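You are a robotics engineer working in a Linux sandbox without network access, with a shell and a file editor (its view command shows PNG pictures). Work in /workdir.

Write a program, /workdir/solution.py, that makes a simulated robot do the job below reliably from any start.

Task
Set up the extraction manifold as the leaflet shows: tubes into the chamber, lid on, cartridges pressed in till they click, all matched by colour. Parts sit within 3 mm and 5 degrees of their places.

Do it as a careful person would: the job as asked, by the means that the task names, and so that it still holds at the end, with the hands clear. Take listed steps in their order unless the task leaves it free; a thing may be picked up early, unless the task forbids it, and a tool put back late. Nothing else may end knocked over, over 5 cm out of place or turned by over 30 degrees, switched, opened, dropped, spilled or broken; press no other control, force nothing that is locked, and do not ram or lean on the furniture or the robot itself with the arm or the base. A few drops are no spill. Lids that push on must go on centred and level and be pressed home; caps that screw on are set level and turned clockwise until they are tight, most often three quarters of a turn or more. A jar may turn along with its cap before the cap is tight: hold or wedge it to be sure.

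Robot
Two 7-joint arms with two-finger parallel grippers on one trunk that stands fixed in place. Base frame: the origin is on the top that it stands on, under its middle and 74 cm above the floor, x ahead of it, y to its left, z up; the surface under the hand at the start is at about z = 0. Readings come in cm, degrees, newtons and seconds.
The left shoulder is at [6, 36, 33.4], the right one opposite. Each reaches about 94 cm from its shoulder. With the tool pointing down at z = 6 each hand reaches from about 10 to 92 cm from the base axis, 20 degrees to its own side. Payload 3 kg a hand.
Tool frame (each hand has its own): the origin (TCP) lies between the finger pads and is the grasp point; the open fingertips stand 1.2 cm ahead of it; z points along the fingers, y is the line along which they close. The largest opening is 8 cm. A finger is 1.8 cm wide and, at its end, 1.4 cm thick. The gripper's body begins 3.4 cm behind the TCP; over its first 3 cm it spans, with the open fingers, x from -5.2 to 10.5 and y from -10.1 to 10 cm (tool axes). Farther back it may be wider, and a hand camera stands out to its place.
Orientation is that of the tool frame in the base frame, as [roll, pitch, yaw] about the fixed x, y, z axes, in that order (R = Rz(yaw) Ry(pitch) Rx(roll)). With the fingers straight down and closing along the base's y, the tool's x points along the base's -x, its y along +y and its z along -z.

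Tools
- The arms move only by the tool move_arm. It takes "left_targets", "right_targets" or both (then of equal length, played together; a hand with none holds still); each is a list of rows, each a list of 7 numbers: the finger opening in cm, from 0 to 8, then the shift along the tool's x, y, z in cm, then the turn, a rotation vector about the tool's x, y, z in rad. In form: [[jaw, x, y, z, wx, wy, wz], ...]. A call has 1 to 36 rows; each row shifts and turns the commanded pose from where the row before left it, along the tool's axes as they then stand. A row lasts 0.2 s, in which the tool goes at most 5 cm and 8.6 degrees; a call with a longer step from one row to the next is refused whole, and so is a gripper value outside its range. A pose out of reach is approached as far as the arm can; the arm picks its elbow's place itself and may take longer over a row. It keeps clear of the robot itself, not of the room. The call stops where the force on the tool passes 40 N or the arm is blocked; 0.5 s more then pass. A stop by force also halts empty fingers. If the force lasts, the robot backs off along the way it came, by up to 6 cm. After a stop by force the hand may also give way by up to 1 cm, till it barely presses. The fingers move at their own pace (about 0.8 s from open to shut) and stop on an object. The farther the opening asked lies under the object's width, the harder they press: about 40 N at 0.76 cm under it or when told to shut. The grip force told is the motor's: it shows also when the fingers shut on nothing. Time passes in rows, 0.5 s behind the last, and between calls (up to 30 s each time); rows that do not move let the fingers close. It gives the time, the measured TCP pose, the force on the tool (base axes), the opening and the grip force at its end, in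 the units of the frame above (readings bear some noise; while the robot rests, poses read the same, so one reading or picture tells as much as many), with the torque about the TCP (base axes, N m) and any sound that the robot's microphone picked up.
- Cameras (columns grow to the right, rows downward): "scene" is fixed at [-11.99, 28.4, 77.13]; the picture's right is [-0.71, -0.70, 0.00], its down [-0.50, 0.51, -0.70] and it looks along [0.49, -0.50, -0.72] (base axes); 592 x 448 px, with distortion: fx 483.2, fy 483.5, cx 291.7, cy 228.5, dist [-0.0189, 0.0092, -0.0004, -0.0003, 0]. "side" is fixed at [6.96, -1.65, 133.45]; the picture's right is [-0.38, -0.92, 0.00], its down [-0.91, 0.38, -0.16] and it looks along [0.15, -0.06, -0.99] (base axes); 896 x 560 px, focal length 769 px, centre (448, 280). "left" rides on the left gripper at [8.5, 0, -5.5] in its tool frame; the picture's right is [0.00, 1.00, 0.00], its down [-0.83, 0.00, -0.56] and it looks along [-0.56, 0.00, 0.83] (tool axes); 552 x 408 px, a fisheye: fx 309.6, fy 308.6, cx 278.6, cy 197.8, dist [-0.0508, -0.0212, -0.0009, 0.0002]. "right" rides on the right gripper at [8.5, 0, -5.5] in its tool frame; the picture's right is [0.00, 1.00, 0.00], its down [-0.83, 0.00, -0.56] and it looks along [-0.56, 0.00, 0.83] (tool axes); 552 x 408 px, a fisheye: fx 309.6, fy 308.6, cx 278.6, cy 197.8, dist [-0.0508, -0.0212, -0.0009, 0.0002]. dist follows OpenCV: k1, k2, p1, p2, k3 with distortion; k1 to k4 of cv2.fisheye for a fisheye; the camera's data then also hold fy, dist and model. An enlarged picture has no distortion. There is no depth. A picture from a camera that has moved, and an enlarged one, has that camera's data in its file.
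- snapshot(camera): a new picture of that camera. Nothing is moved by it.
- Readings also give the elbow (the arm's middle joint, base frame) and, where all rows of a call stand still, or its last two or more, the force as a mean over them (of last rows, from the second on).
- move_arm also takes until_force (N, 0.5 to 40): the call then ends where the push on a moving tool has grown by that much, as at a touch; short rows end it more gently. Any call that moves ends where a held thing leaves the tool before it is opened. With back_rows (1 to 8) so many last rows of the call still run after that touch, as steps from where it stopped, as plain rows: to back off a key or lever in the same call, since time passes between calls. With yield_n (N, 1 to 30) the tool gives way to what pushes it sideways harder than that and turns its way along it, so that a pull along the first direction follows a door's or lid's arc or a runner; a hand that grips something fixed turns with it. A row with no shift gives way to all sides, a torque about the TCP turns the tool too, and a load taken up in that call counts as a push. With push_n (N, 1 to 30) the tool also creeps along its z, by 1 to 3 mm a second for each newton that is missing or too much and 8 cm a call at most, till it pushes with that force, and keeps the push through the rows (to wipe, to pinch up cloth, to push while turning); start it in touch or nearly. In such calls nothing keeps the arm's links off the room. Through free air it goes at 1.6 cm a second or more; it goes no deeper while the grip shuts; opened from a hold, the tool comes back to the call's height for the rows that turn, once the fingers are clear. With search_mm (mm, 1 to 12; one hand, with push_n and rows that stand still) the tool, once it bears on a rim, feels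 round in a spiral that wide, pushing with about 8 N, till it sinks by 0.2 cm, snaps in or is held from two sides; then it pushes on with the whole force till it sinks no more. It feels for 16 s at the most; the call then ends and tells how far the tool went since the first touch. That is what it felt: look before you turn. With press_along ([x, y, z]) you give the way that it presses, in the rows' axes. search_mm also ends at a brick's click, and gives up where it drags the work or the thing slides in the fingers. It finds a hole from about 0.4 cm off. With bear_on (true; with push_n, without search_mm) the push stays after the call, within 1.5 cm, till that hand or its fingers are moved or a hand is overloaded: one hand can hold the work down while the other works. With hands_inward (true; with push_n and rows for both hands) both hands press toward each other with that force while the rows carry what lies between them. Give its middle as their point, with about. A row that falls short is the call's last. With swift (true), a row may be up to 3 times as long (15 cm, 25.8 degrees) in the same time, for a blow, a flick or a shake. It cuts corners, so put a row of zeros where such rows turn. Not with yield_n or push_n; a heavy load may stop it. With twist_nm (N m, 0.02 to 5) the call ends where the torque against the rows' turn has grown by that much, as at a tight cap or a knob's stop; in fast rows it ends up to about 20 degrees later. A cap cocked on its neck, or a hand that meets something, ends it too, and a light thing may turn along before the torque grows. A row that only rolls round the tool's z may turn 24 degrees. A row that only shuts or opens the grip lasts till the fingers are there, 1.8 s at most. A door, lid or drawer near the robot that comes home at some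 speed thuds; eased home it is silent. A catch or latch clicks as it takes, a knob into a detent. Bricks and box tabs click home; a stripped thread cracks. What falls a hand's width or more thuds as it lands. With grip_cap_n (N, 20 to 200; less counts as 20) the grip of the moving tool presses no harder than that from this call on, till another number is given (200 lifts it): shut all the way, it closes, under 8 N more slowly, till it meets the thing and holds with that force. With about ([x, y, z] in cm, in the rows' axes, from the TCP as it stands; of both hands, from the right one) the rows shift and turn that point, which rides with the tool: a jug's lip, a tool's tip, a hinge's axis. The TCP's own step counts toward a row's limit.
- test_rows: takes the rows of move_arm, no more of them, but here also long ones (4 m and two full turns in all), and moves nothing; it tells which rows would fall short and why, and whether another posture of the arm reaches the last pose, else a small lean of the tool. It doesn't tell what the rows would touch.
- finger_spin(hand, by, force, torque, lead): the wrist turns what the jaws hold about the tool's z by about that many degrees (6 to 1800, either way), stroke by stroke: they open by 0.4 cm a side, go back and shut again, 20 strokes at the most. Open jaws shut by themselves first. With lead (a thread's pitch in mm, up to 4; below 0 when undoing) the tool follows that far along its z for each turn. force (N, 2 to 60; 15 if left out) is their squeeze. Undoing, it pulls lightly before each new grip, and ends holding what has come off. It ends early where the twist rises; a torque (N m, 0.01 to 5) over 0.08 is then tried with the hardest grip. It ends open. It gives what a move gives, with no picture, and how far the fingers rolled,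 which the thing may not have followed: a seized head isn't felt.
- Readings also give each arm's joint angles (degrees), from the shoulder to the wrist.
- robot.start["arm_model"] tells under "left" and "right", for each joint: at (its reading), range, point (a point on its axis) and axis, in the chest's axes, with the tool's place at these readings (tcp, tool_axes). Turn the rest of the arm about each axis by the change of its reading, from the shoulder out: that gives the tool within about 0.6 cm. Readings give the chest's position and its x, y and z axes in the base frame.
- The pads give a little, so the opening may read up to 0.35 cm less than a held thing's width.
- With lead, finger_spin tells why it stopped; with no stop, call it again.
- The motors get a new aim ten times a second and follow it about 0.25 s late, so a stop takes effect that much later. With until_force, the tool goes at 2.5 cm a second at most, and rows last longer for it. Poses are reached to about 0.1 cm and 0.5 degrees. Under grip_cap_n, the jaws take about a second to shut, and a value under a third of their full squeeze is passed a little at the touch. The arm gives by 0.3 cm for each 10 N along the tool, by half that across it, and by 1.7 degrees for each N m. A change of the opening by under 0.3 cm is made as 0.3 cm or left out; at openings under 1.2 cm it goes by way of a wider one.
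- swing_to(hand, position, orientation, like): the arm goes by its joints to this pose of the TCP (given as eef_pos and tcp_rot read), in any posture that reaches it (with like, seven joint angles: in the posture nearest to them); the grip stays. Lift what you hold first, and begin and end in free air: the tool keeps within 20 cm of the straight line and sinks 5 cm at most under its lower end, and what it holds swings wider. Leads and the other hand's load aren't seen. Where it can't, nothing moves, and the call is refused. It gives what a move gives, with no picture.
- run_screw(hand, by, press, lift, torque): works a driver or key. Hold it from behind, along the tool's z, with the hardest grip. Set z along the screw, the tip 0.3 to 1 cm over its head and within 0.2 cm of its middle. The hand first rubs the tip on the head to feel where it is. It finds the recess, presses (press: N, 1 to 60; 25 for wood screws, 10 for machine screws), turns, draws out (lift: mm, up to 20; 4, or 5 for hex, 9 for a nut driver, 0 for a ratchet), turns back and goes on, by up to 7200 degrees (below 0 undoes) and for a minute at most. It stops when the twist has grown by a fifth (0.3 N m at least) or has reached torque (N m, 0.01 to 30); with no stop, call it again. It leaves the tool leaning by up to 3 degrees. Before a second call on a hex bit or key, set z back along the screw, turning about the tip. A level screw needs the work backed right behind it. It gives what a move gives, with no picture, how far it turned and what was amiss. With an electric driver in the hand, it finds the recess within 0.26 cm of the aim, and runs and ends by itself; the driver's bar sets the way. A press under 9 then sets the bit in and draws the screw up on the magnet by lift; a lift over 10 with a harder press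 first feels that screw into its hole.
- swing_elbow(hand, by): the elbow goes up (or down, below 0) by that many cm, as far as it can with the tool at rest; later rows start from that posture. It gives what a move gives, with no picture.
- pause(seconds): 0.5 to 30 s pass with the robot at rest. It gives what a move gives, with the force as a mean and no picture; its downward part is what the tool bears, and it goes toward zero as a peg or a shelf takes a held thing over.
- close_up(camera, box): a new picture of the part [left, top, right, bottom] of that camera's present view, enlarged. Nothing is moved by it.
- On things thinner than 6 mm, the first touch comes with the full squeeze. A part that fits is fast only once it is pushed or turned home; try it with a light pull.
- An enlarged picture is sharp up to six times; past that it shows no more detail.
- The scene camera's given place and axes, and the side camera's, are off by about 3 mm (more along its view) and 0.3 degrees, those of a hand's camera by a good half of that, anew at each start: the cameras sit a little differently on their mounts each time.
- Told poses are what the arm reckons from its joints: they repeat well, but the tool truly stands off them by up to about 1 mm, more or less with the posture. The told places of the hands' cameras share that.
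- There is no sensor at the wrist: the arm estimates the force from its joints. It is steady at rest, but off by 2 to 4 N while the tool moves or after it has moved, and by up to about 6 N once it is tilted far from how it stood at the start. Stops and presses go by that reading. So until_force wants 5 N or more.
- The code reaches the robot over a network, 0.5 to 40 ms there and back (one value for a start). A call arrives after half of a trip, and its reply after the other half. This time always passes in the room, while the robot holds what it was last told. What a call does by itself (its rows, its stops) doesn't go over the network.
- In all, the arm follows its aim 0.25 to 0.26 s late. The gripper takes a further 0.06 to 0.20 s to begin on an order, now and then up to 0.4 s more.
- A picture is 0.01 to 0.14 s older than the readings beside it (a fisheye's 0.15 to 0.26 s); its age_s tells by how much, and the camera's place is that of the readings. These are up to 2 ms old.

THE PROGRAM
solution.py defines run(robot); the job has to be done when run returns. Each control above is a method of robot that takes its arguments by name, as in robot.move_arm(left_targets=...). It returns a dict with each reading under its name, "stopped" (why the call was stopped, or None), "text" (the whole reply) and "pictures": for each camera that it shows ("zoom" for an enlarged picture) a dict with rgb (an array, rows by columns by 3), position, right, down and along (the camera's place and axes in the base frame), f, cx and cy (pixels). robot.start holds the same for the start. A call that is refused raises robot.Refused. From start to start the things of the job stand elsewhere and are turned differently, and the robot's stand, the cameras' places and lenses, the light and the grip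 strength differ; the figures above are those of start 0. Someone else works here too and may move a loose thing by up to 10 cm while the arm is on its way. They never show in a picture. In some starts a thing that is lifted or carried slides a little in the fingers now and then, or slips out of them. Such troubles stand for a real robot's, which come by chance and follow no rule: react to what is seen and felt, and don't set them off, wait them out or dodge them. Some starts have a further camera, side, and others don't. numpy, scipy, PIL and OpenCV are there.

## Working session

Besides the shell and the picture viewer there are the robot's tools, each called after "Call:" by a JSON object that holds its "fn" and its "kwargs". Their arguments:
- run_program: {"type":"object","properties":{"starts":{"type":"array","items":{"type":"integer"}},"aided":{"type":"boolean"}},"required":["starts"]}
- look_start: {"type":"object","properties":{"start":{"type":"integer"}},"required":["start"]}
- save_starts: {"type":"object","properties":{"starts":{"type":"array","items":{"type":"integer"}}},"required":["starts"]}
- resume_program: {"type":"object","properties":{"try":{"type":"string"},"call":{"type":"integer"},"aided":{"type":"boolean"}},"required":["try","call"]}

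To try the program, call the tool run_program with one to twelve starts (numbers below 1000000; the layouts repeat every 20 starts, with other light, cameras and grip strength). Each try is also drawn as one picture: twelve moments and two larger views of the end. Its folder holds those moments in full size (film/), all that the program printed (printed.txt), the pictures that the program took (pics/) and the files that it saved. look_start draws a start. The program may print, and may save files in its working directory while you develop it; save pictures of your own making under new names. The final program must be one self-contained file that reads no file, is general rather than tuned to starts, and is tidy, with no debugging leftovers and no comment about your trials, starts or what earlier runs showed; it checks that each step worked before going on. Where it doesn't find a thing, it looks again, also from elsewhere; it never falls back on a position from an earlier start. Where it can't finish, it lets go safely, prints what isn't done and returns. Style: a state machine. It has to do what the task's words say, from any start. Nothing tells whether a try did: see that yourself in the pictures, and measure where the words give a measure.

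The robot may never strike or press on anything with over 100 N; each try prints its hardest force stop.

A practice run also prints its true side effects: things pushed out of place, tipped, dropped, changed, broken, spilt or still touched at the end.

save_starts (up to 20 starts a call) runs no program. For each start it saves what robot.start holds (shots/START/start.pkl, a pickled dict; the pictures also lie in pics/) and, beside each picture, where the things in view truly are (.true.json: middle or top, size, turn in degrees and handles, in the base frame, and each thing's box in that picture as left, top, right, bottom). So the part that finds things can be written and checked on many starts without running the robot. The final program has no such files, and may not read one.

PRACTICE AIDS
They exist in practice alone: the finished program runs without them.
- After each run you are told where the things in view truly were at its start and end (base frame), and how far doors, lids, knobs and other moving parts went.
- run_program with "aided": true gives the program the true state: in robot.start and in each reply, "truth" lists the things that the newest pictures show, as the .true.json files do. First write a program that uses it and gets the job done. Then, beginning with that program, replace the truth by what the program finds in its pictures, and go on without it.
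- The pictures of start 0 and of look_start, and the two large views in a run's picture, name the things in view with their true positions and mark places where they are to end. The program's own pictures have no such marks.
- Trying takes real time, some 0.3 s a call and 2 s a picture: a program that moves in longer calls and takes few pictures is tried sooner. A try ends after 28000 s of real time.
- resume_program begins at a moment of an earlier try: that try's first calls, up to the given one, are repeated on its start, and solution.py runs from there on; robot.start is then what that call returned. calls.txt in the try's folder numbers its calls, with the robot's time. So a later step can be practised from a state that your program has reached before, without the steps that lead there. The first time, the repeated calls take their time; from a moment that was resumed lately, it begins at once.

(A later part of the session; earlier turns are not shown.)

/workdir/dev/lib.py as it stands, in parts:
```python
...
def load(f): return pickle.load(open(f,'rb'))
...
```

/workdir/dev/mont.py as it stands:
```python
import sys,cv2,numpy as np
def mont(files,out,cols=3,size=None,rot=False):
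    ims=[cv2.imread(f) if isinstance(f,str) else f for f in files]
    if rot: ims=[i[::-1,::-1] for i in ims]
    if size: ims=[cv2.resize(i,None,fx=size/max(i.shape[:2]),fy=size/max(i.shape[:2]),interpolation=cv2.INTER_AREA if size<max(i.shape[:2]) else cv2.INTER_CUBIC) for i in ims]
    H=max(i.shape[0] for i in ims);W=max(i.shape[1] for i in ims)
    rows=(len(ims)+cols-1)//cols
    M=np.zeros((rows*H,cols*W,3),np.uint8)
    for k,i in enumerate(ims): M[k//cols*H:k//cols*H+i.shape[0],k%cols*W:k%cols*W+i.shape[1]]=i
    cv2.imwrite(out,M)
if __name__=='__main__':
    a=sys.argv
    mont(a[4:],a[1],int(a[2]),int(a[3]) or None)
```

```bash
cd /workdir && cat src/f_search.py; cat src/a_geometry.py | sed -n 1,99p
```

```text
# --------------------------------------------------------------------------- finding things

def spots(pictures, colour, height, solids, radius=0.0):
    """Places at this height where the pictures agree on a patch that no solid explains.

    With a radius, the patch is taken to be on the near side of an upright cylinder.
    """
    seen = []
    for picture in pictures:
        patches = picture.patches(colour)
        patches = patches[picture.shows(picture.on_level(patches, 0), solids)]
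        points = picture.on_level(patches, height)
        seen.append(points + 0.8 * radius * unit((points - picture.eye) * [1, 1, 0]))
    points = np.vstack(seen)
    points = points[(np.abs(points[:, :2] - [30, 0]) < [27, 65]).all(1)]
    views, votes, pull = np.zeros(len(points)), np.zeros(len(points)), np.zeros_like(points)
    for picture, own in zip(pictures, seen):
        views += picture.shows(picture.on_level(picture.project(points), 0), solids)
        if len(own) and len(points):
            misses = own[np.linalg.norm(own - points[:, None], axis=2).argmin(1)] - points
            vote = np.maximum(0, 1 - (misses ** 2).sum(1) / 1.8)
            votes += vote
            pull += vote[:, None] * misses
    found = []
    for i in np.argsort(-votes):
        point = points[i] + pull[i] / votes[i]
        agreed = views[i] < 3 or votes[i] > 1.4
        if agreed and all(np.linalg.norm(point - other) > 0.6 for other in found):
            found.append(point)
    return found


def row_guesses(pictures, foot, height, solids):
    """Poses for a thing at height 'foot' that bears the four colours in a row."""
    found = {colour: spots(pictures, colour, foot + height, solids) for colour in COLOURS}
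    for a, b in itertools.combinations(COLOURS, 2):
        for p, q in itertools.product(found[a], found[b]):
            axis = unit(p - q)
            if abs(np.linalg.norm(p - q) - (PLACES[a] - PLACES[b])) < 0.7:
                x, y, _ = (p + q - axis * (PLACES[a] + PLACES[b])) / 2
                yield flat(x, y, foot, np.degrees(np.arctan2(axis[1], axis[0])))


def rod_guesses(pictures, rod, solids):
    """Poses for a tube or cartridge that stands in its holder or lies."""
    band = np.mean(rod.BAND)
    for point in spots(pictures, rod.colour, rod.STORED + band, solids, rod.RADIUS):
        yield shift(*point[:2], rod.STORED)
    for height in (1.0, 1.9):
        for point in spots(pictures, rod.colour, height, solids):
            lying = [flat(*point, yaw) @ turn('y', 90) @ shift(0, 0, -band)
                     for yaw in range(0, 180, 15)]
            pose = max(lying, key=lambda pose: contrast(rod, pose, pictures))
            yield pose
            yield from rod.mistakable(pose)


def settled_fit(thing, guess, pictures, solids):
    guess, slack = thing.settle(guess)
    pose, share, hits = fit(thing, guess, pictures, slack, solids)
    if share > 0.6 * thing.SHARE and gap(guess, pose)[0] > 0.25:
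        return fit(thing, pose, pictures, slack, solids)
    return pose, share, hits


def twin_share(rod, pose, pictures, solids):
    """How well a cartridge would fit where a tube is thought to be, or the other way round."""
    twin = (Cartridge if isinstance(rod, Tube) else Tube)(rod.name, rod.colour)
    guess = pose @ shift(0, 0, rod.MIDDLE[2] - twin.MIDDLE[2])
    if pose[2, 2] > 0.9 and abs(pose[2, 3] - rod.STORED) < 1:
        guess = shift(*pose[:2, 3], rod.STORED)
    return max(settled_fit(twin, guess, pictures, solids)[1]
               for guess in [guess, *twin.mistakable(guess)])


def best_fit(thing, guesses, pictures, solids, taken=(), doubt=0.0):
    """Fits the most promising guesses; gives the best pose, or None where none agrees."""
    tried, fits = [], []

    def attempt(guess):
        pose, share, hits = settled_fit(thing, guess, pictures, solids)
        good = (thing.agrees(pose, share - doubt, hits, pictures)
                and clearance(apply(pose, thing.MIDDLE), taken) > 0)
        if good and isinstance(thing, Rod) and len(pictures) > 1:
            good = share > twin_share(thing, pose, pictures, solids)
        fits.append((good, share ** 2 * hits, pose))

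    for guess in sorted(guesses, key=lambda pose: -contrast(thing, pose, pictures)):
        gaps = [gap(guess, other) for other in tried]
        if len(tried) < thing.GUESSES and all(d > 0.6 or a > 4 for d, a in gaps):
            tried.append(guess)
            attempt(guess)
    for _, _, pose in sorted(fits, key=lambda found: found[:2])[-3:]:
        for other in thing.mistakable(pose):
            attempt(other)
    good, _, pose = max(fits, key=lambda found: found[:2], default=(False, 0, None))
    return pose if good else None


def board_guesses(pictures, board, taken):
    """Poses at which the pictures show a slate-blue border of the board's size."""
    cell, corner = 0.4, np.array([0.0, -70.0])
    grid = np.stack(np.meshgrid(np.arange(160), np.arange(350), indexing='ij'), -1) * cell + corner
    points = np.dstack([grid, np.full(grid.shape[:2], board.TOP)])
    votes, views = np.zeros((2, *grid.shape[:2]), np.float32)
    for picture in pictures:
        shown = picture.shows(points.reshape(-1, 3)).reshape(votes.shape)
        red, green, blue = cv2.split(picture.colour_at(points))
        bluish = np.clip((blue - red - 3) / (0.12 * blue + 1), 0, 1)
        votes += shown * bluish * (abs(red + blue - 2 * green) < 15)
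        views += shown
    slate = votes / np.maximum(views, 1.5)
    for solid in taken:
        slate[solid.distance(points) < 0.5] = 0
    patch = (np.indices((71, 71, 1)).transpose(1, 2, 3, 0)[:, :, 0] - [35, 35, 0]) * cell
    for yaw in range(0, 180, 5):
        beyond = (np.abs(apply(turn('z', -yaw), patch)[..., :2]) - board.HALF).max(-1)
        border = np.where(np.abs(beyond) < 1.2, -np.sign(beyond), 0).astype(np.float32)
        match = cv2.filter2D(slate, -1, border / (border > 0).sum())
        peaks = (match == cv2.dilate(match, np.ones((31, 31)))) & (match > 0.15)
        yield from (flat(x, y, 0, yaw) for x, y in grid[peaks])


def landmarks(pictures):
    """Points above the bench that two pictures both show, from the texture round them."""
    sift, matcher = cv2.SIFT_create(1500), cv2.BFMatcher(crossCheck=True)
    marked = [(p, *sift.detectAndCompute(np.uint8(np.clip(p.rgb.mean(2), 0, 255)), None))
              for p in pictures]
    found = [np.zeros((0, 3))]
    for (a, keys_a, looks_a), (b, keys_b, looks_b) in itertools.combinations(marked, 2):
        if keys_a and keys_b and np.linalg.norm(b.eye - a.eye) > 3:
            pairs = matcher.match(looks_a, looks_b)
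            u = a.rays(np.array([keys_a[m.queryIdx].pt for m in pairs]))
            v = b.rays(np.array([keys_b[m.trainIdx].pt for m in pairs]))
            normal = np.cross(u, v)
            depth = (np.cross(b.eye - a.eye, v) * normal).sum(1) / ((normal ** 2).sum(1) + 1e-9)
            points = a.eye + depth[:, None] * u
            meet = np.abs(unit(normal) @ (b.eye - a.eye)) < 0.15
            found.append(points[meet & (points[:, 2] > 1) & (points[:, 2] < 27)])
    return np.vstack(found)


def find_leaflet(leaflet, pictures):
    """Finds the leaflet as the leaning plane with the most landmarks, and then its sides."""
    points = landmarks(pictures)
    points = points[(points[:, 0] > 25) & (points[:, 0] < 80)]
    most, half = 15, leaflet.WIDTH / 2
    for yaw in range(-50, 51) if len(points) else ():
        local = apply(turn('z', -yaw), points)
        foot = local[:, 0] - local[:, 2] * np.tan(np.radians(leaflet.LEAN))
        near = np.abs(foot[:, None] - foot) < 0.3
        on_it = near[near.sum(1).argmax()]
        if on_it.sum() > most:
            most, middle = on_it.sum(), np.median(local[on_it, 1])
            leaflet.pose = turn('z', yaw) @ shift(np.median(foot[on_it]), middle, 0)
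            leaflet.span(*np.percentile(local[on_it, 1] - middle, [1, 99]))
    if most > 15:
        guesses = [leaflet.pose @ shift(0, y, 0) for y in np.arange(-half, half, 0.25)]
        if (pose := best_fit(leaflet, guesses, pictures, ())) is not None:
            leaflet.pose = pose
            leaflet.span(-half, half)
"""Sets up the extraction manifold: tubes into the chamber, lid on, cartridges clicked in.

Everything is found with the two hand cameras, by fitting the outlines of the parts to the
pictures. Lengths are in cm, angles in degrees, poses are 4 x 4 matrices.
"""
import collections
import contextlib
import enum
import functools
import itertools

import cv2
import numpy as np
from scipy.ndimage import gaussian_filter1d
from scipy.spatial.transform import Rotation

# --------------------------------------------------------------------------- geometry

UP = np.array([0.0, 0.0, 1.0])


def turn(axis, angle):
    """Rotation about one axis; an array of angles gives an array of poses."""
    a = np.radians(np.asarray(angle, float))
    i, j, k = {'x': (0, 1, 2), 'y': (1, 2, 0), 'z': (2, 0, 1)}[axis]
    pose = np.zeros(a.shape + (4, 4))
    pose[..., i, i] = pose[..., 3, 3] = 1
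    pose[..., j, j] = pose[..., k, k] = np.cos(a)
    pose[..., k, j] = np.sin(a)
    pose[..., j, k] = -np.sin(a)
    return pose


def shift(x, y, z):
    pose = np.eye(4)
    pose[:3, 3] = x, y, z
    return pose


def inv(pose):
    return np.linalg.inv(pose)


def apply(pose, points):
    return np.asarray(points, float) @ pose[:3, :3].T + pose[:3, 3]


def unit(v):
    return v / (np.linalg.norm(v, axis=-1, keepdims=True) + 1e-12)


def twist(step):
    """The pose made of a shift and a rotation vector."""
    pose = shift(*step[:3])
    pose[:3, :3] = Rotation.from_rotvec(step[3:]).as_matrix()
    return pose


def step_between(a, b):
    """Shift and rotation vector that lead from a to b, in the axes of a."""
    d = inv(a) @ b
    return np.r_[d[:3, 3], Rotation.from_matrix(d[:3, :3]).as_rotvec()]


def gap(a, b):
    """Distance and angle between two poses."""
    step = step_between(a, b)
    return np.linalg.norm(step[:3]), np.degrees(np.linalg.norm(step[3:]))


def blend(a, b, t):
    return a @ twist(step_between(a, b) * t)


def flat(x, y, z, yaw):
    return shift(x, y, z) @ turn('z', yaw)


def yaw_of(pose):
    return np.degrees(np.arctan2(pose[1, 0], pose[0, 0]))


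def pointing_down(point, yaw=0.0, lean=0.0):
    """A tool pose; at yaw 0 its camera is toward -x, and a lean lowers the camera's side."""
    return flat(*point, yaw) @ turn('y', 180 - lean)


def raised(pose, height):
    return shift(0, 0, height) @ pose


def drawn_back(pose, distance):
    return pose @ shift(0, 0, -distance)


def tilt_between(a, b):
    """The angle between the z axes of two poses."""
    return np.degrees(np.arccos(np.clip(a[:3, 2] @ b[:3, 2], -1, 1)))
```

```bash
cd /workdir && cat dev/hooks.py && cat dev/drop2.py && ls runs | tail -15 && ls runs/054_start240 | head -20 && tail -n 12 runs/054_start240/log.txt | cut -c1-260
```

```text
# ---- DEV HOOKS
import pickle, time, os
np.set_printoptions(precision=2, suppress=True, linewidth=200)
_LOG = open('log.txt', 'w'); _T0 = time.time(); _D = dict(n=0, job=None, truth={}, calls=0)
def _log(*a): print(*a, file=_LOG, flush=True)
def _pp(T): return f"[{T[0,3]:.2f} {T[1,3]:.2f} {T[2,3]:.2f}|z {T[0,2]:.3f} {T[1,2]:.3f} {T[2,2]:.2f}|yaw {yaw_of(T):.1f}]"
_TN = {Tube: ('collection tube', (0, 0, -3.75)), Cartridge: ('extraction cartridge', (0, 0, -3.65)), Lid: ('manifold lid', (0, 0, 1.8)), Chamber: ('manifold chamber', (1.75, 0, 4.8))}
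def _truth(thing, pose):
    if type(thing) not in _TN: return ''
    name, m = _TN[type(thing)]; c = apply(pose, m); v = _D['truth'].get(name)
    if not v: return ''
    x = min(v, key=lambda x: np.linalg.norm(c - x['centre']))
    return f"ERR {c - x['centre']} tilt {tilt_between(pose, np.eye(4)):.1f}/{x['tilt']}"
_call = Arm.call
def _hcall(self, control, **k):
    f = getattr(self.robot, control)
    class P:
        Refused = self.robot.Refused
    def g(**k):
        r = f(**k); _D['calls'] += 1
        if control != 'pause':
            rows = k.get(self.hand + '_targets', [])
            _log(f"   #{_D['calls']} t{r['clock']:.0f} {self.hand[0]} {control if control!='move_arm' else ''} n{len(rows)}", {a: b for a, b in k.items() if 'targets' not in a} or '', np.array(r[self.hand + '_eef_pos']), 'F', r[self.hand + '_ft_force'], 'w', r[self.hand + '_grip_width'], 'q' + str([round(v) for v in r[self.hand + '_joint angles']]).replace(' ', '') if len(rows) > 7 and len(k) == 1 or not rows else '', (r['stopped'] or '')[:110], r.get('heard') or '')
        return r
    robot = self.robot; self.robot = P(); setattr(self.robot, control, g)
    try: return _call(self, control, **k)
    finally: self.robot = robot
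Arm.call = _hcall
def _hzoom(self, window):
    if not self.still: self.call('pause', seconds=0.5)
    r = self.robot.close_up(camera=self.hand, box=window); _D['calls'] += 1
    if r.get('truth'):
        _D['truth'] = {}
        for x in r['truth']: _D['truth'].setdefault(x['name'], []).append(x)
    z = dict(r['pictures']['zoom']); z['n'] = _D['calls']; z['truth'] = r.get('truth')
    return z
Arm.zoom = _hzoom
_pinit = Picture.__init__
def _hpinit(self, data, *a, **k):
    _pinit(self, data, *a, **k); self.n = data['n']; self.data = data; self.gains = a[1]
Picture.__init__ = _hpinit
def _save(p):
    if not os.path.exists(f'p{p.n}.pkl'):
        pickle.dump(dict(jpg=cv2.imencode('.jpg', p.data['rgb'], [cv2.IMWRITE_JPEG_QUALITY, 97, cv2.IMWRITE_JPEG_SAMPLING_FACTOR, cv2.IMWRITE_JPEG_SAMPLING_FACTOR_444])[1], data={a: p.data[a] for a in ('f', 'cx', 'cy', 'truth')}, pose=p.pose, gains=p.gains, blockers=[(s.pose, s.half, s.radius) for s in p.blockers]), open(f'p{p.n}.pkl', 'wb'))
_fit = fit; _FITS = []
def fit(thing, guess, pictures, slack, solids=(), reach=0.5):
    r = _fit(thing, guess, pictures, slack, solids, reach)
    for p in pictures: _save(p)
    if not _D.get('quiet'):
        name = getattr(thing, 'name', 'pads'); d = gap(guess, r[0])
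        _log(f"  fit{len(_FITS)} {name} p{[p.n for p in pictures]} share {r[1]:.2f} hits {r[2]:.0f} moved {d[0]:.2f}/{d[1]:.1f}", _pp(r[0]), _truth(thing, r[0]))
        _FITS.append(dict(name=name, guess=guess, pics=[p.n for p in pictures], slack=slack, solids=[(s.pose, s.half, s.radius) for s in solids], reach=reach, result=r, state=_D.get('state'), tool={a.hand: a.pose for a in _D['job'].arms}))
        pickle.dump(_FITS, open('fits.pkl', 'wb'))
    return r
_read = Bench.read
def _hread(self, pictures, *a):
    _D['quiet'] = True; t = time.time(); r = _read(self, pictures, *a); _D['quiet'] = False
    _log(f'  read {[p.n for p in pictures]} {time.time()-t:.0f}s')
    for th in self.things: _log('    ', th.name, None if th.pose is None else _pp(th.pose))
    return r
Bench.read = _hread
def _wrap(name):
    f = getattr(Job, name)
    def g(self):
        _D['job'] = self; _D['state'] = name
        _log(f"== {name.upper()} {getattr(self.part, 'name', '')} #{_D['calls']} real {time.time()-_T0:.0f}")
        try: r = f(self)
        except Trouble as e: _log('!! TROUBLE', name, e); raise
        except Exception: _log('!! CRASH', name, __import__('traceback').format_exc()); raise
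        if r in (State.INSPECT, State.FETCH):
            k = self.pick; m = inv(k.grip)[:3, 2]
            _log(f"  pick {k.part.name} {k.arm.hand} tilt {np.degrees(np.arctan2(-m[0], -m[2])):.0f} depth {-k.grip[2,3]:.1f} open {k.opening} regrip {k.regrip}", _pp(k.part.pose @ k.grip))
        return r
    setattr(Job, name, g)
for _s in list(State)[:-1]: _wrap(_s.name.lower())
_sweep = Pilot.sweep
def _hsweep(self, arm, goal, posture):
    _sweep(self, arm, goal, posture); d = gap(arm.pose, goal)
    if np.abs(arm.joints - posture).max() > 20 or d[0] > 0.4 or d[1] > 3: _log('  POSTURE want', posture.round(), 'got', arm.joints.round(), _pp(goal), f'off {d[0]:.1f}/{d[1]:.0f}')
Pilot.sweep = _hsweep
_height = Job.height
def _hheight(self):
    h = _height(self); _log(f'  height {h:.2f}'); return h
Job.height = _hheight
_refit = Arm.refit
def _hrefit(self, picture, screens=()):
    _D['quiet'] = True; before = self.held
    try: _refit(self, picture, screens)
    finally: _D['quiet'] = False
    h = self.held; ax = h[:3, 2]; fit(self.part, self.part.pose, [picture], [0.01] * 6, screens, reach=0.1)
    _log(f"  inhand x {h[0,3]-self.taken[0,3]:+.2f} z {h[2,3]-self.taken[2,3]:+.2f} turned {gap(h, self.taken)[1]:.1f}")
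Arm.refit = _hrefit
def _hrehearse(self, *poses):
    r = self.robot.test_rows(**{self.hand + '_targets': self.rows(poses, 3.0)[:36]}); _D['calls'] += 1
    if 'fall short' in r['text']:
        _log('  REHEARSE', r['text'][:400]); raise OutOfReach(self, poses[-1])
Arm.rehearse = _hrehearse

# ---- DEV: let parts go late, over the manifold, to try the recovery
_PLANS = [
    {('lower', Tube): 1, ('lower', Lid): 1, ('feel', Cartridge): 1},
    {('vantage', Tube): 1, ('vantage', Lid): 1, ('press', Cartridge): 1},
    {('vantage', Tube): 2, ('vantage', Cartridge): 1},
    {('lower', Tube): 3, ('vantage', Lid): 1, ('feel', Cartridge): 2},
]
def _maybe(job, where):
    if 'plan' not in _D:
        k = int(os.getcwd().split('start')[-1].split('/')[0]) if 'start' in os.getcwd() else int(abs(job.arms[0].robot.start['pictures']['left']['f']) * 1000)
        _D['plan'] = dict(_PLANS[k % 4]); _log('PLAN', k % 4)
    key = where, type(job.part)
    if key in _D['plan']:
        _D['plan'][key] -= 1
        if _D['plan'][key] == 0:
            arm = job.arm; _log('  DROP', where, job.part.name)
            arm.opening = 0.0
            arm.call('move_arm', **{arm.hand + '_targets': [[float(arm.width + 1.0)] + [0.0] * 6] * 4 + [[float(arm.width + 1.0), 0, 0, -1.0, 0, 0, 0]] * 3 + [[0.0] * 7] * 3})
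def _pre(name):
    f = getattr(Job, name)
    def g(self):
        _maybe(self, name); return f(self)
    setattr(Job, name, g)
for _n in ('lower', 'feel', 'press'): _pre(_n)
_sight = Job.sight
def _hsight(self, within):
    if within == 1.0: _maybe(self, 'vantage')
    return _sight(self, within)
Job.sight = _hsight
052_start223
052_start224
052_start225
052_start226
052_start227
052_start228
053_start217
054_start240
054_start241
054_start242
054_start243
054_start244
054_start245
054_start246
054_start247
calls.txt
film
film.png
fits.pkl
log.txt
p10.pkl
p105.pkl
p108.pkl
p11.pkl
p113.pkl
p121.pkl
p125.pkl
p132.pkl
p135.pkl
p138.pkl
p14.pkl
p141.pkl
p146.pkl
p154.pkl
p158.pkl
  POSTURE want [  55.    7.    7.  124.   -1.   49. -188.] got [  -4.   18.   69.  123.  -22.   52. -173.] [31.81 -12.95 24.25|z -0.000 0.000 -1.00|yaw -71.0] off 0.1/0
  fit387 lid p[528, 531] share 0.92 hits 108 moved 0.11/0.0 [33.03 -14.63 8.91|z 0.000 -0.001 1.00|yaw -1.0] ERR [-0.07 -0.03 -0.09] tilt 0.0/0
  fit388 lid p[528, 531] share 0.92 hits 108 moved 0.06/0.6 [33.04 -14.59 8.87|z 0.001 -0.011 1.00|yaw -1.0] ERR [-0.06 -0.01 -0.13] tilt 0.6/0
  fit389 red cartridge p[528, 531] share 0.88 hits 169 moved 0.07/0.4 [27.03 -14.56 18.98|z -0.002 -0.017 1.00|yaw -1.0] ERR [-0.06 -0.   -0.07] tilt 1.0/0
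  height 0.05
== CHOOSE red cartridge #531 real 1148
== FINISH red cartridge #531 real 1148
   #532 t882 l  n36  [54.36 20.16 48.16] F [0.6, -1.8, -2.4] w 8.0 q[-16,-15,38,112,-14,76,-71]  
   #533 t888 l  n28  [40.86 52.47 64.59] F [2.2, -0.9, -1.5] w 8.0 q[-46,-31,12,104,9,96,-8]  
   #534 t889 l  n1  [40.88 52.75 64.29] F [0.5, -1.1, 0.8] w 8.0   
  POSTURE want [ 19. -36. -26. 104. -18.  98.  17.] got [-46. -31.  12. 104.   9.  95.  -8.] [40.78 52.75 64.28|z 0.175 0.062 -0.98|yaw -154.7] off 0.1/0
   #535 t891 l swing_to n0 {'hand': 'left', 'position': [40.7812129413129, 52.74681828568045, 64.2828750338115], 'orientation': [-178.9628619121481, 10.648021520105063, -154.74399891662415], 'like': [19.0, -36.0, -26.0, 104.0, -18.0, 98.0, 17.0]} [40.77 52.68 
```

```bash
cd /workdir && cat dev/t_fall.py && cat dev/x_217.py && sed -n 615,690p runs/054_start246/calls.txt | cut -c1-170
```

```text
import sys;sys.path.insert(0,'/workdir/dev')
from t_plan import *
def setup(k):
    s=k%20; rng=np.random.default_rng(k); b=Bench();r=R(s);rd=dict(r.start);arms=[Arm(r,h,rd) for h in('right','left')];P=Planner(b,arms)
    for t in b.things: t.pose=S[s][t.name][0]
    b.leaflet.solids=S[s]['leaflet'][1]
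    order=list(rng.permutation(4)); n=rng.integers(0,4); rod=b.cartridges[order[n]]; home=rod.pose[:2,3].copy()
    for p in b.tubes+[b.lid]+[b.cartridges[i] for i in range(4) if i!=order[n]]:
        p.pose=b.seat(p);b.done.add(p);b.placed.add(p)
    for _ in range(1000):
        c=home+rng.uniform(0,.5)*(b.chamber.pose[:2,3]-home)+rng.normal(0,6,2)
        T=flat(*c,0.92,rng.uniform(0,360))@turn('y',88)@shift(0,0,3.6)
        if b.tray.pose is not None and b.tray.solids[0].moved(b.tray.pose).distance(np.r_[c,.4])<0: T=raised(T,.8)
        if clearance(apply(T,rod.skin),b.obstacles(rod)[1:])>0.02: break
    rod.pose=T; return b,P,rod,c,T
def case(k):
    b,P,rod,c,T=setup(k); P.daring=0.8; t0=time.time(); c_,pick=P.pick(rod); sk=apply(T,rod.skin)
    print(k,'FAIL' if pick is None else 'ok',desc(pick),f'{c_:.1f}',c.round(0),'chamber %.1f leaflet %.1f fix %.1f tray %.1f'%(clearance(sk,b.chamber.body(),30),clearance(sk,b.leaflet.body(),30),clearance(sk,FIXTURES[1:],30),clearance(sk,b.tray.body(),30)),round(time.time()-t0),flush=True)
if __name__=='__main__':
    from multiprocessing import Pool
    a=[int(x) for x in sys.argv[1:]]
    Pool(2).map(case,a or range(120),1)

def run(robot):
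    import pickle
    old = pickle.load(open('/workdir/shots/0/start.pkl', 'rb'))
    robot.start.setdefault('pictures', {})
    for h in ('left', 'right'):
        robot.start['pictures'][h] = robot.snapshot(camera=h)['pictures'][h]
    if 'arm_model' not in robot.start: robot.start['arm_model'] = old['arm_model']
    job = Job(robot); b = job.bench
    b.chamber.pose = flat(29.07, -3.34, 0, 21.2)
    for p in b.tubes:
        p.pose = b.seat(p); b.done.add(p); b.placed.add(p)
    b.placed.add(b.lid)
    job.part = b.lid; job.setbacks[b.lid] = SET
    due = Bench.due
    Bench.due = lambda self: [] if len(self.done) > 5 else due(self)
    job.run()
615 1228.8 s pause
616 1228.8 s close_up
617 1231.4 s move_arm
618 1232.4 s pause
619 1232.4 s close_up
620 1234.2 s move_arm
621 1235.2 s pause
622 1235.2 s close_up
623 1237.1 s move_arm
624 1238.1 s pause
625 1238.1 s close_up
626 1258.2 s move_arm
627 1259.2 s pause
628 1259.2 s close_up
629 1260.4 s move_arm
630 1261.4 s pause
631 1261.4 s close_up
632 1268.7 s move_arm
633 1268.8 s test_rows
634 1272.5 s move_arm
635 1273.5 s move_arm
636 1274.8 s move_arm
637 1275.7 s move_arm
638 1281.0 s move_arm
639 1282.7 s swing_to
640 1286.2 s move_arm
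641 1287.6 s swing_elbow
642 1288.6 s pause
643 1288.6 s close_up
644 1291.1 s move_arm
645 1292.1 s pause
646 1292.2 s close_up
647 1294.1 s move_arm
648 1295.1 s pause
649 1295.1 s close_up
650 1297.4 s move_arm
651 1298.5 s pause
652 1298.5 s close_up
653 1304.2 s move_arm
654 1306.1 s swing_to
655 1309.6 s move_arm
656 1311.0 s swing_elbow
657 1312.0 s pause
658 1312.0 s close_up
659 1314.7 s move_arm
660 1315.7 s pause
661 1315.7 s close_up
662 1317.6 s move_arm
663 1318.6 s pause
664 1318.7 s close_up
665 1321.5 s move_arm
666 1322.5 s pause
667 1322.6 s close_up
668 1350.7 s move_arm
669 1352.5 s swing_to
670 1357.9 s move_arm
671 1359.0 s pause
672 1359.0 s close_up
673 1360.1 s move_arm
674 1361.1 s pause
675 1361.1 s close_up
676 1371.5 s move_arm
677 1379.2 s move_arm
678 1379.3 s test_rows
679 1385.8 s move_arm
680 1386.7 s move_arm
681 1388.0 s move_arm
682 1389.7 s move_arm
683 1397.0 s move_arm
684 1402.4 s move_arm
685 1404.1 s swing_elbow
686 1405.1 s pause
687 1405.1 s close_up
688 1407.2 s move_arm
689 1408.2 s pause
690 1408.2 s close_up
```

```bash
cd /workdir && for s in 240 241 242 243 244 245; do python3 - <<E
import pickle,glob,re
fs=sorted(glob.glob('runs/054_start$s/p*.pkl'),key=lambda f:int(re.findall(r'p(\d+)',f)[-1]))
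t=pickle.load(open(fs[-1],'rb'))['data']['truth']
print($s,[(x['tilt'],[round(v,1) for v in x['centre']]) for x in t if 'cartridge' in x['name'] and 'tray' not in x['name']])
E
done; grep -nE "^==|TROUBLE|pick |#6[2-8][0-9] " runs/054_start246/log.txt | sed -n '/#60[0-9]/,$p' | head -70 | cut -c1-230
```

```text
240 [(0, [39.1, -14.7, 15.4]), (1, [35.1, -14.6, 15.4]), (0, [31.1, -14.6, 15.4]), (0, [27.1, -14.5, 15.4]), (0, [30.2, -33.2, 1.0])]
241 [(0, [30.9, 12.7, 15.4]), (0, [28.8, 9.2, 15.4]), (1, [26.9, 5.8, 15.4]), (0, [24.8, 2.3, 15.4]), (0, [29.5, -18.8, 1.0])]
242 [(0, [25.9, -1.6, 15.4]), (0, [29.4, 0.2, 15.4]), (0, [33.0, 2.1, 15.4]), (0, [36.6, 3.9, 15.4]), (0, [26.8, -25.5, 1.0])]
243 [(1, [21.9, 2.9, 15.4]), (0, [25.4, 4.8, 15.4]), (0, [28.9, 6.7, 15.4]), (0, [32.4, 8.6, 15.4]), (0, [24.4, -21.8, 1.0])]
244 [(0, [23.5, -4.4, 15.4]), (0, [26.4, -7.3, 15.4]), (0, [29.2, -10.1, 15.4]), (0, [32.0, -12.9, 15.4]), (0, [24.5, -30.8, 1.0])]
245 [(0, [24.9, 7.4, 15.4]), (0, [28.6, 5.9, 15.4]), (0, [32.3, 4.4, 15.4]), (0, [36.0, 2.9, 15.4]), (0, [30.5, -15.2, 1.0])]
```

```bash
cd /workdir && grep -nE "^==|TROUBLE|pick |   #6[2-8][0-9] " runs/054_start246/log.txt | tail -n 120 | head -95 | cut -c1-210
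```

```text
760:== CHOOSE green cartridge #356 real 1002
761:== ALIGN green cartridge #356 real 1002
775:== FEEL green cartridge #367 real 1034
784:== PRESS green cartridge #371 real 1050
792:== PRESS green cartridge #374 real 1064
794:== LET_GO green cartridge #374 real 1064
798:== WITHDRAW green cartridge #377 real 1067
803:== CHECK green cartridge #381 real 1070
811:== CHOOSE green cartridge #388 real 1075
812:  pick red cartridge left tilt 75 depth 5.2 open 2.8 regrip False [33.28 -38.20 1.62|z 0.052 -0.052 -1.00|yaw -44.9]
813:== INSPECT red cartridge #388 real 1088
839:  pick red cartridge right tilt 105 depth 5.0 open 2.8 regrip False [33.24 -38.02 1.70|z -0.328 0.321 -0.89|yaw -44.4]
840:== FETCH red cartridge #396 real 1118
862:== CHOOSE red cartridge #410 real 1155
863:== HAND_OVER red cartridge #410 real 1155
876:== CHOOSE red cartridge #424 real 1189
877:== ALIGN red cartridge #424 real 1189
897:== FEEL red cartridge #439 real 1229
914:== PRESS red cartridge #447 real 1259
922:== PRESS red cartridge #450 real 1269
930:== PRESS red cartridge #453 real 1282
932:== LET_GO red cartridge #453 real 1282
936:== WITHDRAW red cartridge #456 real 1284
941:== CHECK red cartridge #460 real 1288
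949:== CHOOSE red cartridge #467 real 1293
950:  pick yellow cartridge left tilt 90 depth 4.8 open 2.8 regrip False [35.32 -27.55 1.98|z -0.213 -0.021 -0.98|yaw 59.9]
951:== INSPECT yellow cartridge #467 real 1301
965:  pick yellow cartridge left tilt 90 depth 4.8 open 2.3 regrip False [35.24 -27.49 1.87|z -0.244 -0.081 -0.97|yaw 60.9]
966:== FETCH yellow cartridge #473 real 1316
983:== CHOOSE yellow cartridge #483 real 1335
984:== HAND_OVER yellow cartridge #483 real 1335
996:== CHOOSE yellow cartridge #497 real 1362
997:== ALIGN yellow cartridge #497 real 1362
1016:== FEEL yellow cartridge #512 real 1398
1025:== PRESS yellow cartridge #516 real 1416
1033:== PRESS yellow cartridge #519 real 1431
1035:== LET_GO yellow cartridge #519 real 1431
1039:== WITHDRAW yellow cartridge #522 real 1433
1044:== CHECK yellow cartridge #526 real 1436
1052:== CHOOSE yellow cartridge #533 real 1441
1053:!! TROUBLE choose the blue cartridge cannot be reached
1054:== RECOVER blue cartridge #533 real 1444
1057:== SURVEY blue cartridge #535 real 1449
1089:== CHOOSE blue cartridge #563 real 1497
1090:!! TROUBLE choose the blue cartridge cannot be reached
1091:== RECOVER blue cartridge #563 real 1500
1096:== SURVEY blue cartridge #566 real 1517
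1126:== CHOOSE blue cartridge #594 real 1568
1127:!! TROUBLE choose the blue cartridge cannot be reached
1128:== RECOVER blue cartridge #594 real 1573
1133:== SURVEY blue cartridge #597 real 1589
1147:   #620 t1234 l  n6  [33.92  5.93 37.88] F [2.1, 0.4, 0.8] w 8.0   
1149:   #623 t1237 l  n7  [ 33.95 -14.09  37.97] F [0.4, 0.5, 1.0] w 8.0   
1165:== CHOOSE blue cartridge #625 real 1632
1166:  pick blue cartridge left tilt -18 depth 3.6 open 8.0 regrip True [40.06 1.19 1.74|z 0.182 -0.000 -0.98|yaw -162.1]
1167:== INSPECT blue cartridge #625 real 1638
1168:   #626 t1258 l  n17  [37.72  5.92 24.27] F [1.0, -0.8, 1.3] w 8.0 q[8,-18,39,152,7,35,58]  
1170:   #629 t1260 l  n3  [40.82 -3.58 24.85] F [-0.1, 1.1, 0.8] w 8.0   
1180:  pick blue cartridge left tilt -18 depth 3.6 open 8.0 regrip True [40.10 1.22 1.72|z 0.180 0.003 -0.98|yaw -163.0]
1181:== FETCH blue cartridge #631 real 1656
1182:   #632 t1269 l  n2  [39.55  1.1  22.71] F [0.4, 0.3, 1.1] w 8.0   
1184:   #634 t1272 l  n36 {'until_force': 9} [39.69  1.07 15.77] F [-0.5, -0.8, 3.3] w 8.0  stopped in row 16 (left hand): the force on the tool changed by as much as was asked; the commanded pose now l 
1185:   #635 t1274 l  n2  [39.6   1.18 17.25] F [0.7, 0.6, -1.3] w 8.0   
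1186:!! TROUBLE fetch the left hand touched something on its way
1187:== RECOVER blue cartridge #635 real 1664
1188:   #636 t1275 l  n4  [38.94  1.13 20.76] F [1.9, 0.1, -1.1] w 8.0   
1189:   #637 t1276 l  n2  [38.9   1.09 22.54] F [-0.5, -0.6, -0.8] w 8.0   
1190:   #638 t1281 l  n24  [40.83 52.9  64.3 ] F [0.8, 1.4, -0.9] w 8.0 q[-15,-30,-8,105,-3,95,3]  
1192:   #639 t1283 l swing_to n0 {'hand': 'left', 'position': [40.77121294131291, 52.72681828568045, 64.30287503381149], 'orientation': [-178.9628619121481, 10.648021520105063, -154.74399891662415], 'like': [19
1193:== SURVEY blue cartridge #639 real 1669
1194:   #640 t1286 r  n15  [ 23.98 -45.96  37.97] F [-1.0, 1.4, 1.5] w 8.0 q[29,-87,-32,159,-33,105,-48]  
1195:   #641 t1288 r swing_elbow n0 {'hand': 'right', 'by': 7.224321995338244} [ 23.99 -45.97  37.99] F [-2.0, 1.4, 1.0] w 8.0 q[4,-76,-21,161,-20,94,-68]  
1196:   #644 t1291 r  n10  [ 24.02 -25.98  38.  ] F [0.0, 2.1, 0.0] w 8.0 q[19,-71,7,162,6,88,-44]  
1197:   #647 t1294 r  n7  [23.92 -5.97 37.96] F [-1.0, 1.5, 0.1] w 8.0   
1199:   #650 t1297 r  n8  [24.13 14.06 38.  ] F [0.4, 1.4, 0.1] w 8.0 q[17,-7,51,117,6,68,1]  
1201:   #653 t1304 r  n26  [ 40.78 -52.8   64.31] F [-0.6, 1.6, 1.3] w 8.0 q[-21,-30,-3,105,-1,95,1]  
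1203:   #654 t1306 r swing_to n0 {'hand': 'right', 'position': [40.77121294131291, -52.74681828568045, 64.30287503381149], 'orientation': [178.9628619121481, 10.648021520105063, 154.74399891662415], 'like': [19
1204:   #655 t1310 l  n15  [24.15 46.06 37.91] F [0.3, 1.2, -0.2] w 8.0 q[29,-88,-32,159,-34,105,-48]  
1205:   #656 t1311 l swing_elbow n0 {'hand': 'left', 'by': 7.5188409333042046} [24.16 46.05 37.94] F [0.7, 0.8, 0.5] w 8.0 q[4,-76,-21,161,-21,93,-68]  
1206:   #659 t1315 l  n10  [23.95 26.   38.07] F [0.5, 0.2, -0.2] w 8.0 q[19,-71,7,162,6,88,-44]  
1207:   #662 t1318 l  n7  [24.03  5.94 37.94] F [-0.6, 1.4, 1.3] w 8.0   
1209:   #665 t1322 l  n8  [ 23.96 -13.92  38.05] F [-0.8, 1.0, 1.0] w 8.0 q[18,-8,50,117,7,68,0]  
1225:== CHOOSE blue cartridge #667 real 1715
1226:  pick blue cartridge right tilt -18 depth 3.6 open 8.0 regrip True [40.37 1.29 1.80|z -0.143 -0.125 -0.98|yaw -163.7]
1227:== INSPECT blue cartridge #667 real 1721
1228:   #668 t1351 l  n26  [40.78 52.59 64.48] F [-0.9, -0.9, -0.6] w 8.0 q[-21,-30,-3,104,-1,95,1]  
1230:   #669 t1352 l swing_to n0 {'hand': 'left', 'position': [40.77121294131291, 52.72681828568045, 64.30287503381149], 'orientation': [-178.9628619121481, 10.648021520105063, -154.74399891662415], 'like': [19
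1231:   #670 t1358 r  n24  [39.43  6.5  24.21] F [0.1, 0.2, 0.3] w 8.0 q[46,11,5,117,1,64,34]  
1232:   #673 t1360 r  n3  [42.51 -2.91 25.2 ] F [-1.1, 2.2, 0.0] w 8.0   
1240:  pick blue cartridge left tilt 135 depth 3.6 open 8.0 regrip True [39.91 1.18 1.73|z 0.346 0.037 -0.94|yaw 17.9]
1241:== FETCH blue cartridge #675 real 1746
1242:   #676 t1372 r  n21  [ 40.76 -52.9   64.14] F [-1.3, 2.3, -0.3] w 8.0 q[18,-36,-26,104,-18,98,16]  
1243:   #677 t1379 l  n36  [38.86  1.12 22.78] F [0.1, 0.8, 0.7] w 8.0 q[62,-6,-13,146,-34,33,-86]  
1244:   #679 t1386 l  n36 {'until_force': 9} [39.12  1.09  9.41] F [1.1, 1.1, 0.7] w 8.0  stopped in row 30 (left hand): the force on the tool changed by as much as was asked; the commanded pose now l 
1245:   #680 t1387 l  n2  [39.01  1.04 10.92] F [-0.1, 0.2, -0.1] w 8.0   
```

```bash
cd /workdir && cat dev/ed.py dev/t_read.py dev/t_plan.py dev/lib.py | cut -c1-260; grep -nE "^==|TROUBLE|pick |read|DROP" runs/054_start247/log.txt | tail -n 62 | head -30 | cut -c1-210
```

```text
def sub(path, old, new):
    path = '/workdir/' + path
    s = open(path).read()
    assert s.count(old) == 1, (path, old, s.count(old))
    open(path, 'w').write(s.replace(old, new))
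def between(path, first, last, new):
    path = '/workdir/' + path
    s = open(path).read()
    i = s.index(first); j = len(s) if last is None else s.index(last, i)
    open(path, 'w').write(s[:i] + new + s[j:])
import sys;sys.path.insert(0,'/workdir/dev')
from t_twin import *
import time
def one(d):
    s=int(d.split('start')[1])%20;P=first_survey(d);b=Bench();t=time.time();ok=b.read(P);o=[]
    for th in b.things:
        if th is b.leaflet: continue
        T=S[s][th.name][0]
        if th.pose is None: o.append(th.name+' NONE')
        else:
            e=np.linalg.norm(apply(T,th.MIDDLE)-apply(th.pose,th.MIDDLE));a=tilt_between(T,th.pose)
            if e>1.0 or a>25: o.append(f'{th.name} {e:.1f}/{a:.0f}')
    if o or not ok: print(d[-12:],ok,o,flush=True)
    return time.time()-t
if __name__=='__main__':
    from multiprocessing import Pool
    D=[d for a in sys.argv[1:] for d in sorted(glob.glob(f'/workdir/runs/{a}*')) if os.path.exists(d+'/fits.pkl')]
    T=Pool(2).map(one,D,1);print(len(T),np.percentile(T,[0,50,100]))
import sys;sys.path.insert(0,'/workdir/dev')
from lib import *
import time
class R:
    def __init__(s,n): s.start=load(f'/workdir/shots/{n}/start.pkl')
S=load('/tmp/survey2.pkl')
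def desc(pick):
    if pick is None:return 'NONE'
    g=pick.grip;m=inv(g)[:3,2]
    return f"{pick.arm.hand[0]}{np.degrees(np.arctan2(-m[0],-m[2])):.0f}"+('' if from_the_top(g) else f"/d{-g[2,3]:.1f}/b{np.hypot(*g[:2,3]):.2f}/o{pick.opening}/r{tilt_between(pick.part.pose@g,turn('x',180)):.0f}")+('/REGRIP' if pick.regrip else '')
def setpose(arm,T):
    arm.readings[arm.hand+'_eef_pos']=T[:3,3];arm.readings[arm.hand+'_tcp_rot']=Rotation.from_matrix(T[:3,:3]).as_euler('xyz',degrees=True)
def one(s,change=None):
    t0=time.time();b=Bench();r=R(s%20);rd=dict(r.start);arms=[Arm(r,h,rd) for h in('right','left')];P=Planner(b,arms)
    for t in b.things: t.pose=S[s%20][t.name][0]
    b.leaflet.solids=S[s%20]['leaflet'][1];o=[s];n=0
    if change and not change(b,s):return
    while b.due():
        due=b.due();st=[p for p in due if p.pose[2,2]>.8]
        res=[(P.pick(p),p) for p in (st[:1] or due)]
        (c,pick),p=min(res,key=lambda x:x[0][0])
        if c>4 or not st: o.append(f'{p.name[0]}{p.name.split()[-1][0].upper()}:{desc(pick)}={c:.1f}')
        if pick and pick.regrip and n<5:
            n+=1;a=pick.arm;a.part=p;a.held=inv(pick.grip);setpose(a,p.pose@pick.grip);rd[a.hand+'_grip_width']=pick.width
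            T=P.clear_spot(a);a.part=None;o.append('NOSPOT' if T is None else f'->({T[0,3]:.0f},{T[1,3]:.0f})')
            if T is not None: p.pose=T@a.held;continue
        p.pose=b.seat(p);b.done.add(p);b.placed.add(p)
    print(*o,round(time.time()-t0),flush=True)
if __name__=='__main__':
    from multiprocessing import Pool
    Pool(2).map(one,[int(a) for a in sys.argv[1:]] or range(20),1)
import glob,pickle,sys,os
sys.path.insert(0,'/workdir/dev')
for _f in sorted(glob.glob('/workdir/src/*.py')): exec(compile(open(_f).read(),_f,'exec'))
from mont import mont
np.set_printoptions(precision=3,suppress=True,linewidth=170)
def load(f): return pickle.load(open(f,'rb'))
MOUNT=shift(8.5,0,-5.5)@turn('y',-34.2)@turn('z',90)
def draw(p,items,scale=1,crop=None):
    im=np.clip(p.rgb[:,:,::-1],0,255).astype(np.uint8)
    im=cv2.resize(im,None,fx=scale,fy=scale,interpolation=cv2.INTER_CUBIC);U=[]
    for thing,pose in items:
        t=p.trace(thing,pose,())
        if not len(t[0]):continue
        u=(p.project(t[0])+.5)*scale;U.append(u)
        for a in u: cv2.circle(im,(int(a[0]*4-2),int(a[1]*4-2)),4,(255,0,255),-1,cv2.LINE_AA,2)
    if crop and U:
        U=np.vstack(U);c=(U.min(0)+U.max(0))/2;r=np.ptp(U,axis=0).max()/2*1.3+10
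        im=cv2.resize(cv2.getRectSubPix(im,(int(2*r),int(2*r)),tuple(c)),(crop,crop),interpolation=cv2.INTER_CUBIC)
    return im
def tool_of(read,h):
    T=shift(*read[h+'_eef_pos']);T[:3,:3]=Rotation.from_euler('xyz',read[h+'_tcp_rot'],degrees=True).as_matrix();return T
_M=load('/workdir/dev/mounts.pkl')
def gains_of(s,h):
    return 140/np.median(np.vstack([load(f'/workdir/data/{s}/z{h}{k}.pkl')['pic']['rgb'].reshape(-1,3)[::7] for k in range(3)]),0)
_G={}
def pic(s,n):
    d=load(f'/workdir/data/{s}/{n}.pkl');h=d['hand'][0]
    if (s,h) not in _G:_G[s,h]=gains_of(s,h)
    return Picture(d['pic'],d['tool']@_M[s,h],_G[s,h],placed(finger_solids(d['jaw']),d['tool']))
def truth(s):
    T={}
    for n in('zr0','zr1','zr2','zl0','zl1','zl2','t0'):
        t=load(f'/workdir/data/{s}/{n}.pkl')['truth']
        for k in set(x['name'] for x in t):
            v=[x for x in t if x['name']==k]
            if len(v)>len(T.get(k,[])):T[k]=v
    return T
def rundir(a): return sorted(glob.glob(f'/workdir/runs/{a}*'))[0]
def rpic(d,n):
    x=load(f'{d}/p{n}.pkl');data=dict(x['data'],rgb=cv2.imdecode(x['jpg'],1))
    p=Picture(data,x['pose'],x['gains'],[Solid(*s) for s in x['blockers']]);p.truth=data['truth'];return p
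def thing_of(name):
    return {t.name:t for t in Bench().things}[name]
1116:  read [579, 582, 585, 588, 594, 597, 600, 603, 606, 609, 612, 615, 621, 624, 627, 630, 633, 636, 639, 642, 648, 651, 654, 657] 48s
1130:== CHOOSE red cartridge #657 real 1749
1131:!! TROUBLE choose the red cartridge is not found
1132:== RECOVER red cartridge #657 real 1749
1137:== SURVEY red cartridge #660 real 1767
1155:  read [664, 667, 670, 673, 679, 682, 685, 688] 12s
1185:  read [664, 667, 670, 673, 679, 682, 685, 688, 691, 694, 697, 700, 706, 709, 712, 715] 26s
1214:  read [664, 667, 670, 673, 679, 682, 685, 688, 691, 694, 697, 700, 706, 709, 712, 715, 718, 721, 724, 727, 733, 736, 739, 742] 44s
1228:== CHOOSE red cartridge #742 real 1951
1229:!! TROUBLE choose the red cartridge is not found
1230:== RECOVER red cartridge #742 real 1951
1235:== SURVEY red cartridge #745 real 1965
1253:  read [749, 752, 755, 758, 764, 767, 770, 773] 12s
1283:  read [749, 752, 755, 758, 764, 767, 770, 773, 776, 779, 782, 785, 791, 794, 797, 800] 27s
1312:  read [749, 752, 755, 758, 764, 767, 770, 773, 776, 779, 782, 785, 791, 794, 797, 800, 803, 806, 809, 812, 818, 821, 824, 827] 47s
1326:== CHOOSE red cartridge #827 real 2150
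1327:!! TROUBLE choose the red cartridge is not found
1328:== RECOVER red cartridge #827 real 2150
1333:== SURVEY red cartridge #830 real 2169
1351:  read [834, 837, 840, 843, 849, 852, 855, 858] 11s
1381:  read [834, 837, 840, 843, 849, 852, 855, 858, 861, 864, 867, 870, 876, 879, 882, 885] 25s
1410:  read [834, 837, 840, 843, 849, 852, 855, 858, 861, 864, 867, 870, 876, 879, 882, 885, 888, 891, 894, 897, 903, 906, 909, 912] 43s
1424:== CHOOSE red cartridge #912 real 2352
1425:!! TROUBLE choose the red cartridge is not found
1426:== RECOVER red cartridge #912 real 2352
1431:== SURVEY red cartridge #915 real 2365
1449:  read [919, 922, 925, 928, 934, 937, 940, 943] 12s
1479:  read [919, 922, 925, 928, 934, 937, 940, 943, 946, 949, 952, 955, 961, 964, 967, 970] 29s
1508:  read [919, 922, 925, 928, 934, 937, 940, 943, 946, 949, 952, 955, 961, 964, 967, 970, 973, 976, 979, 982, 988, 991, 994, 997] 45s
1522:== CHOOSE red cartridge #997 real 2529
```

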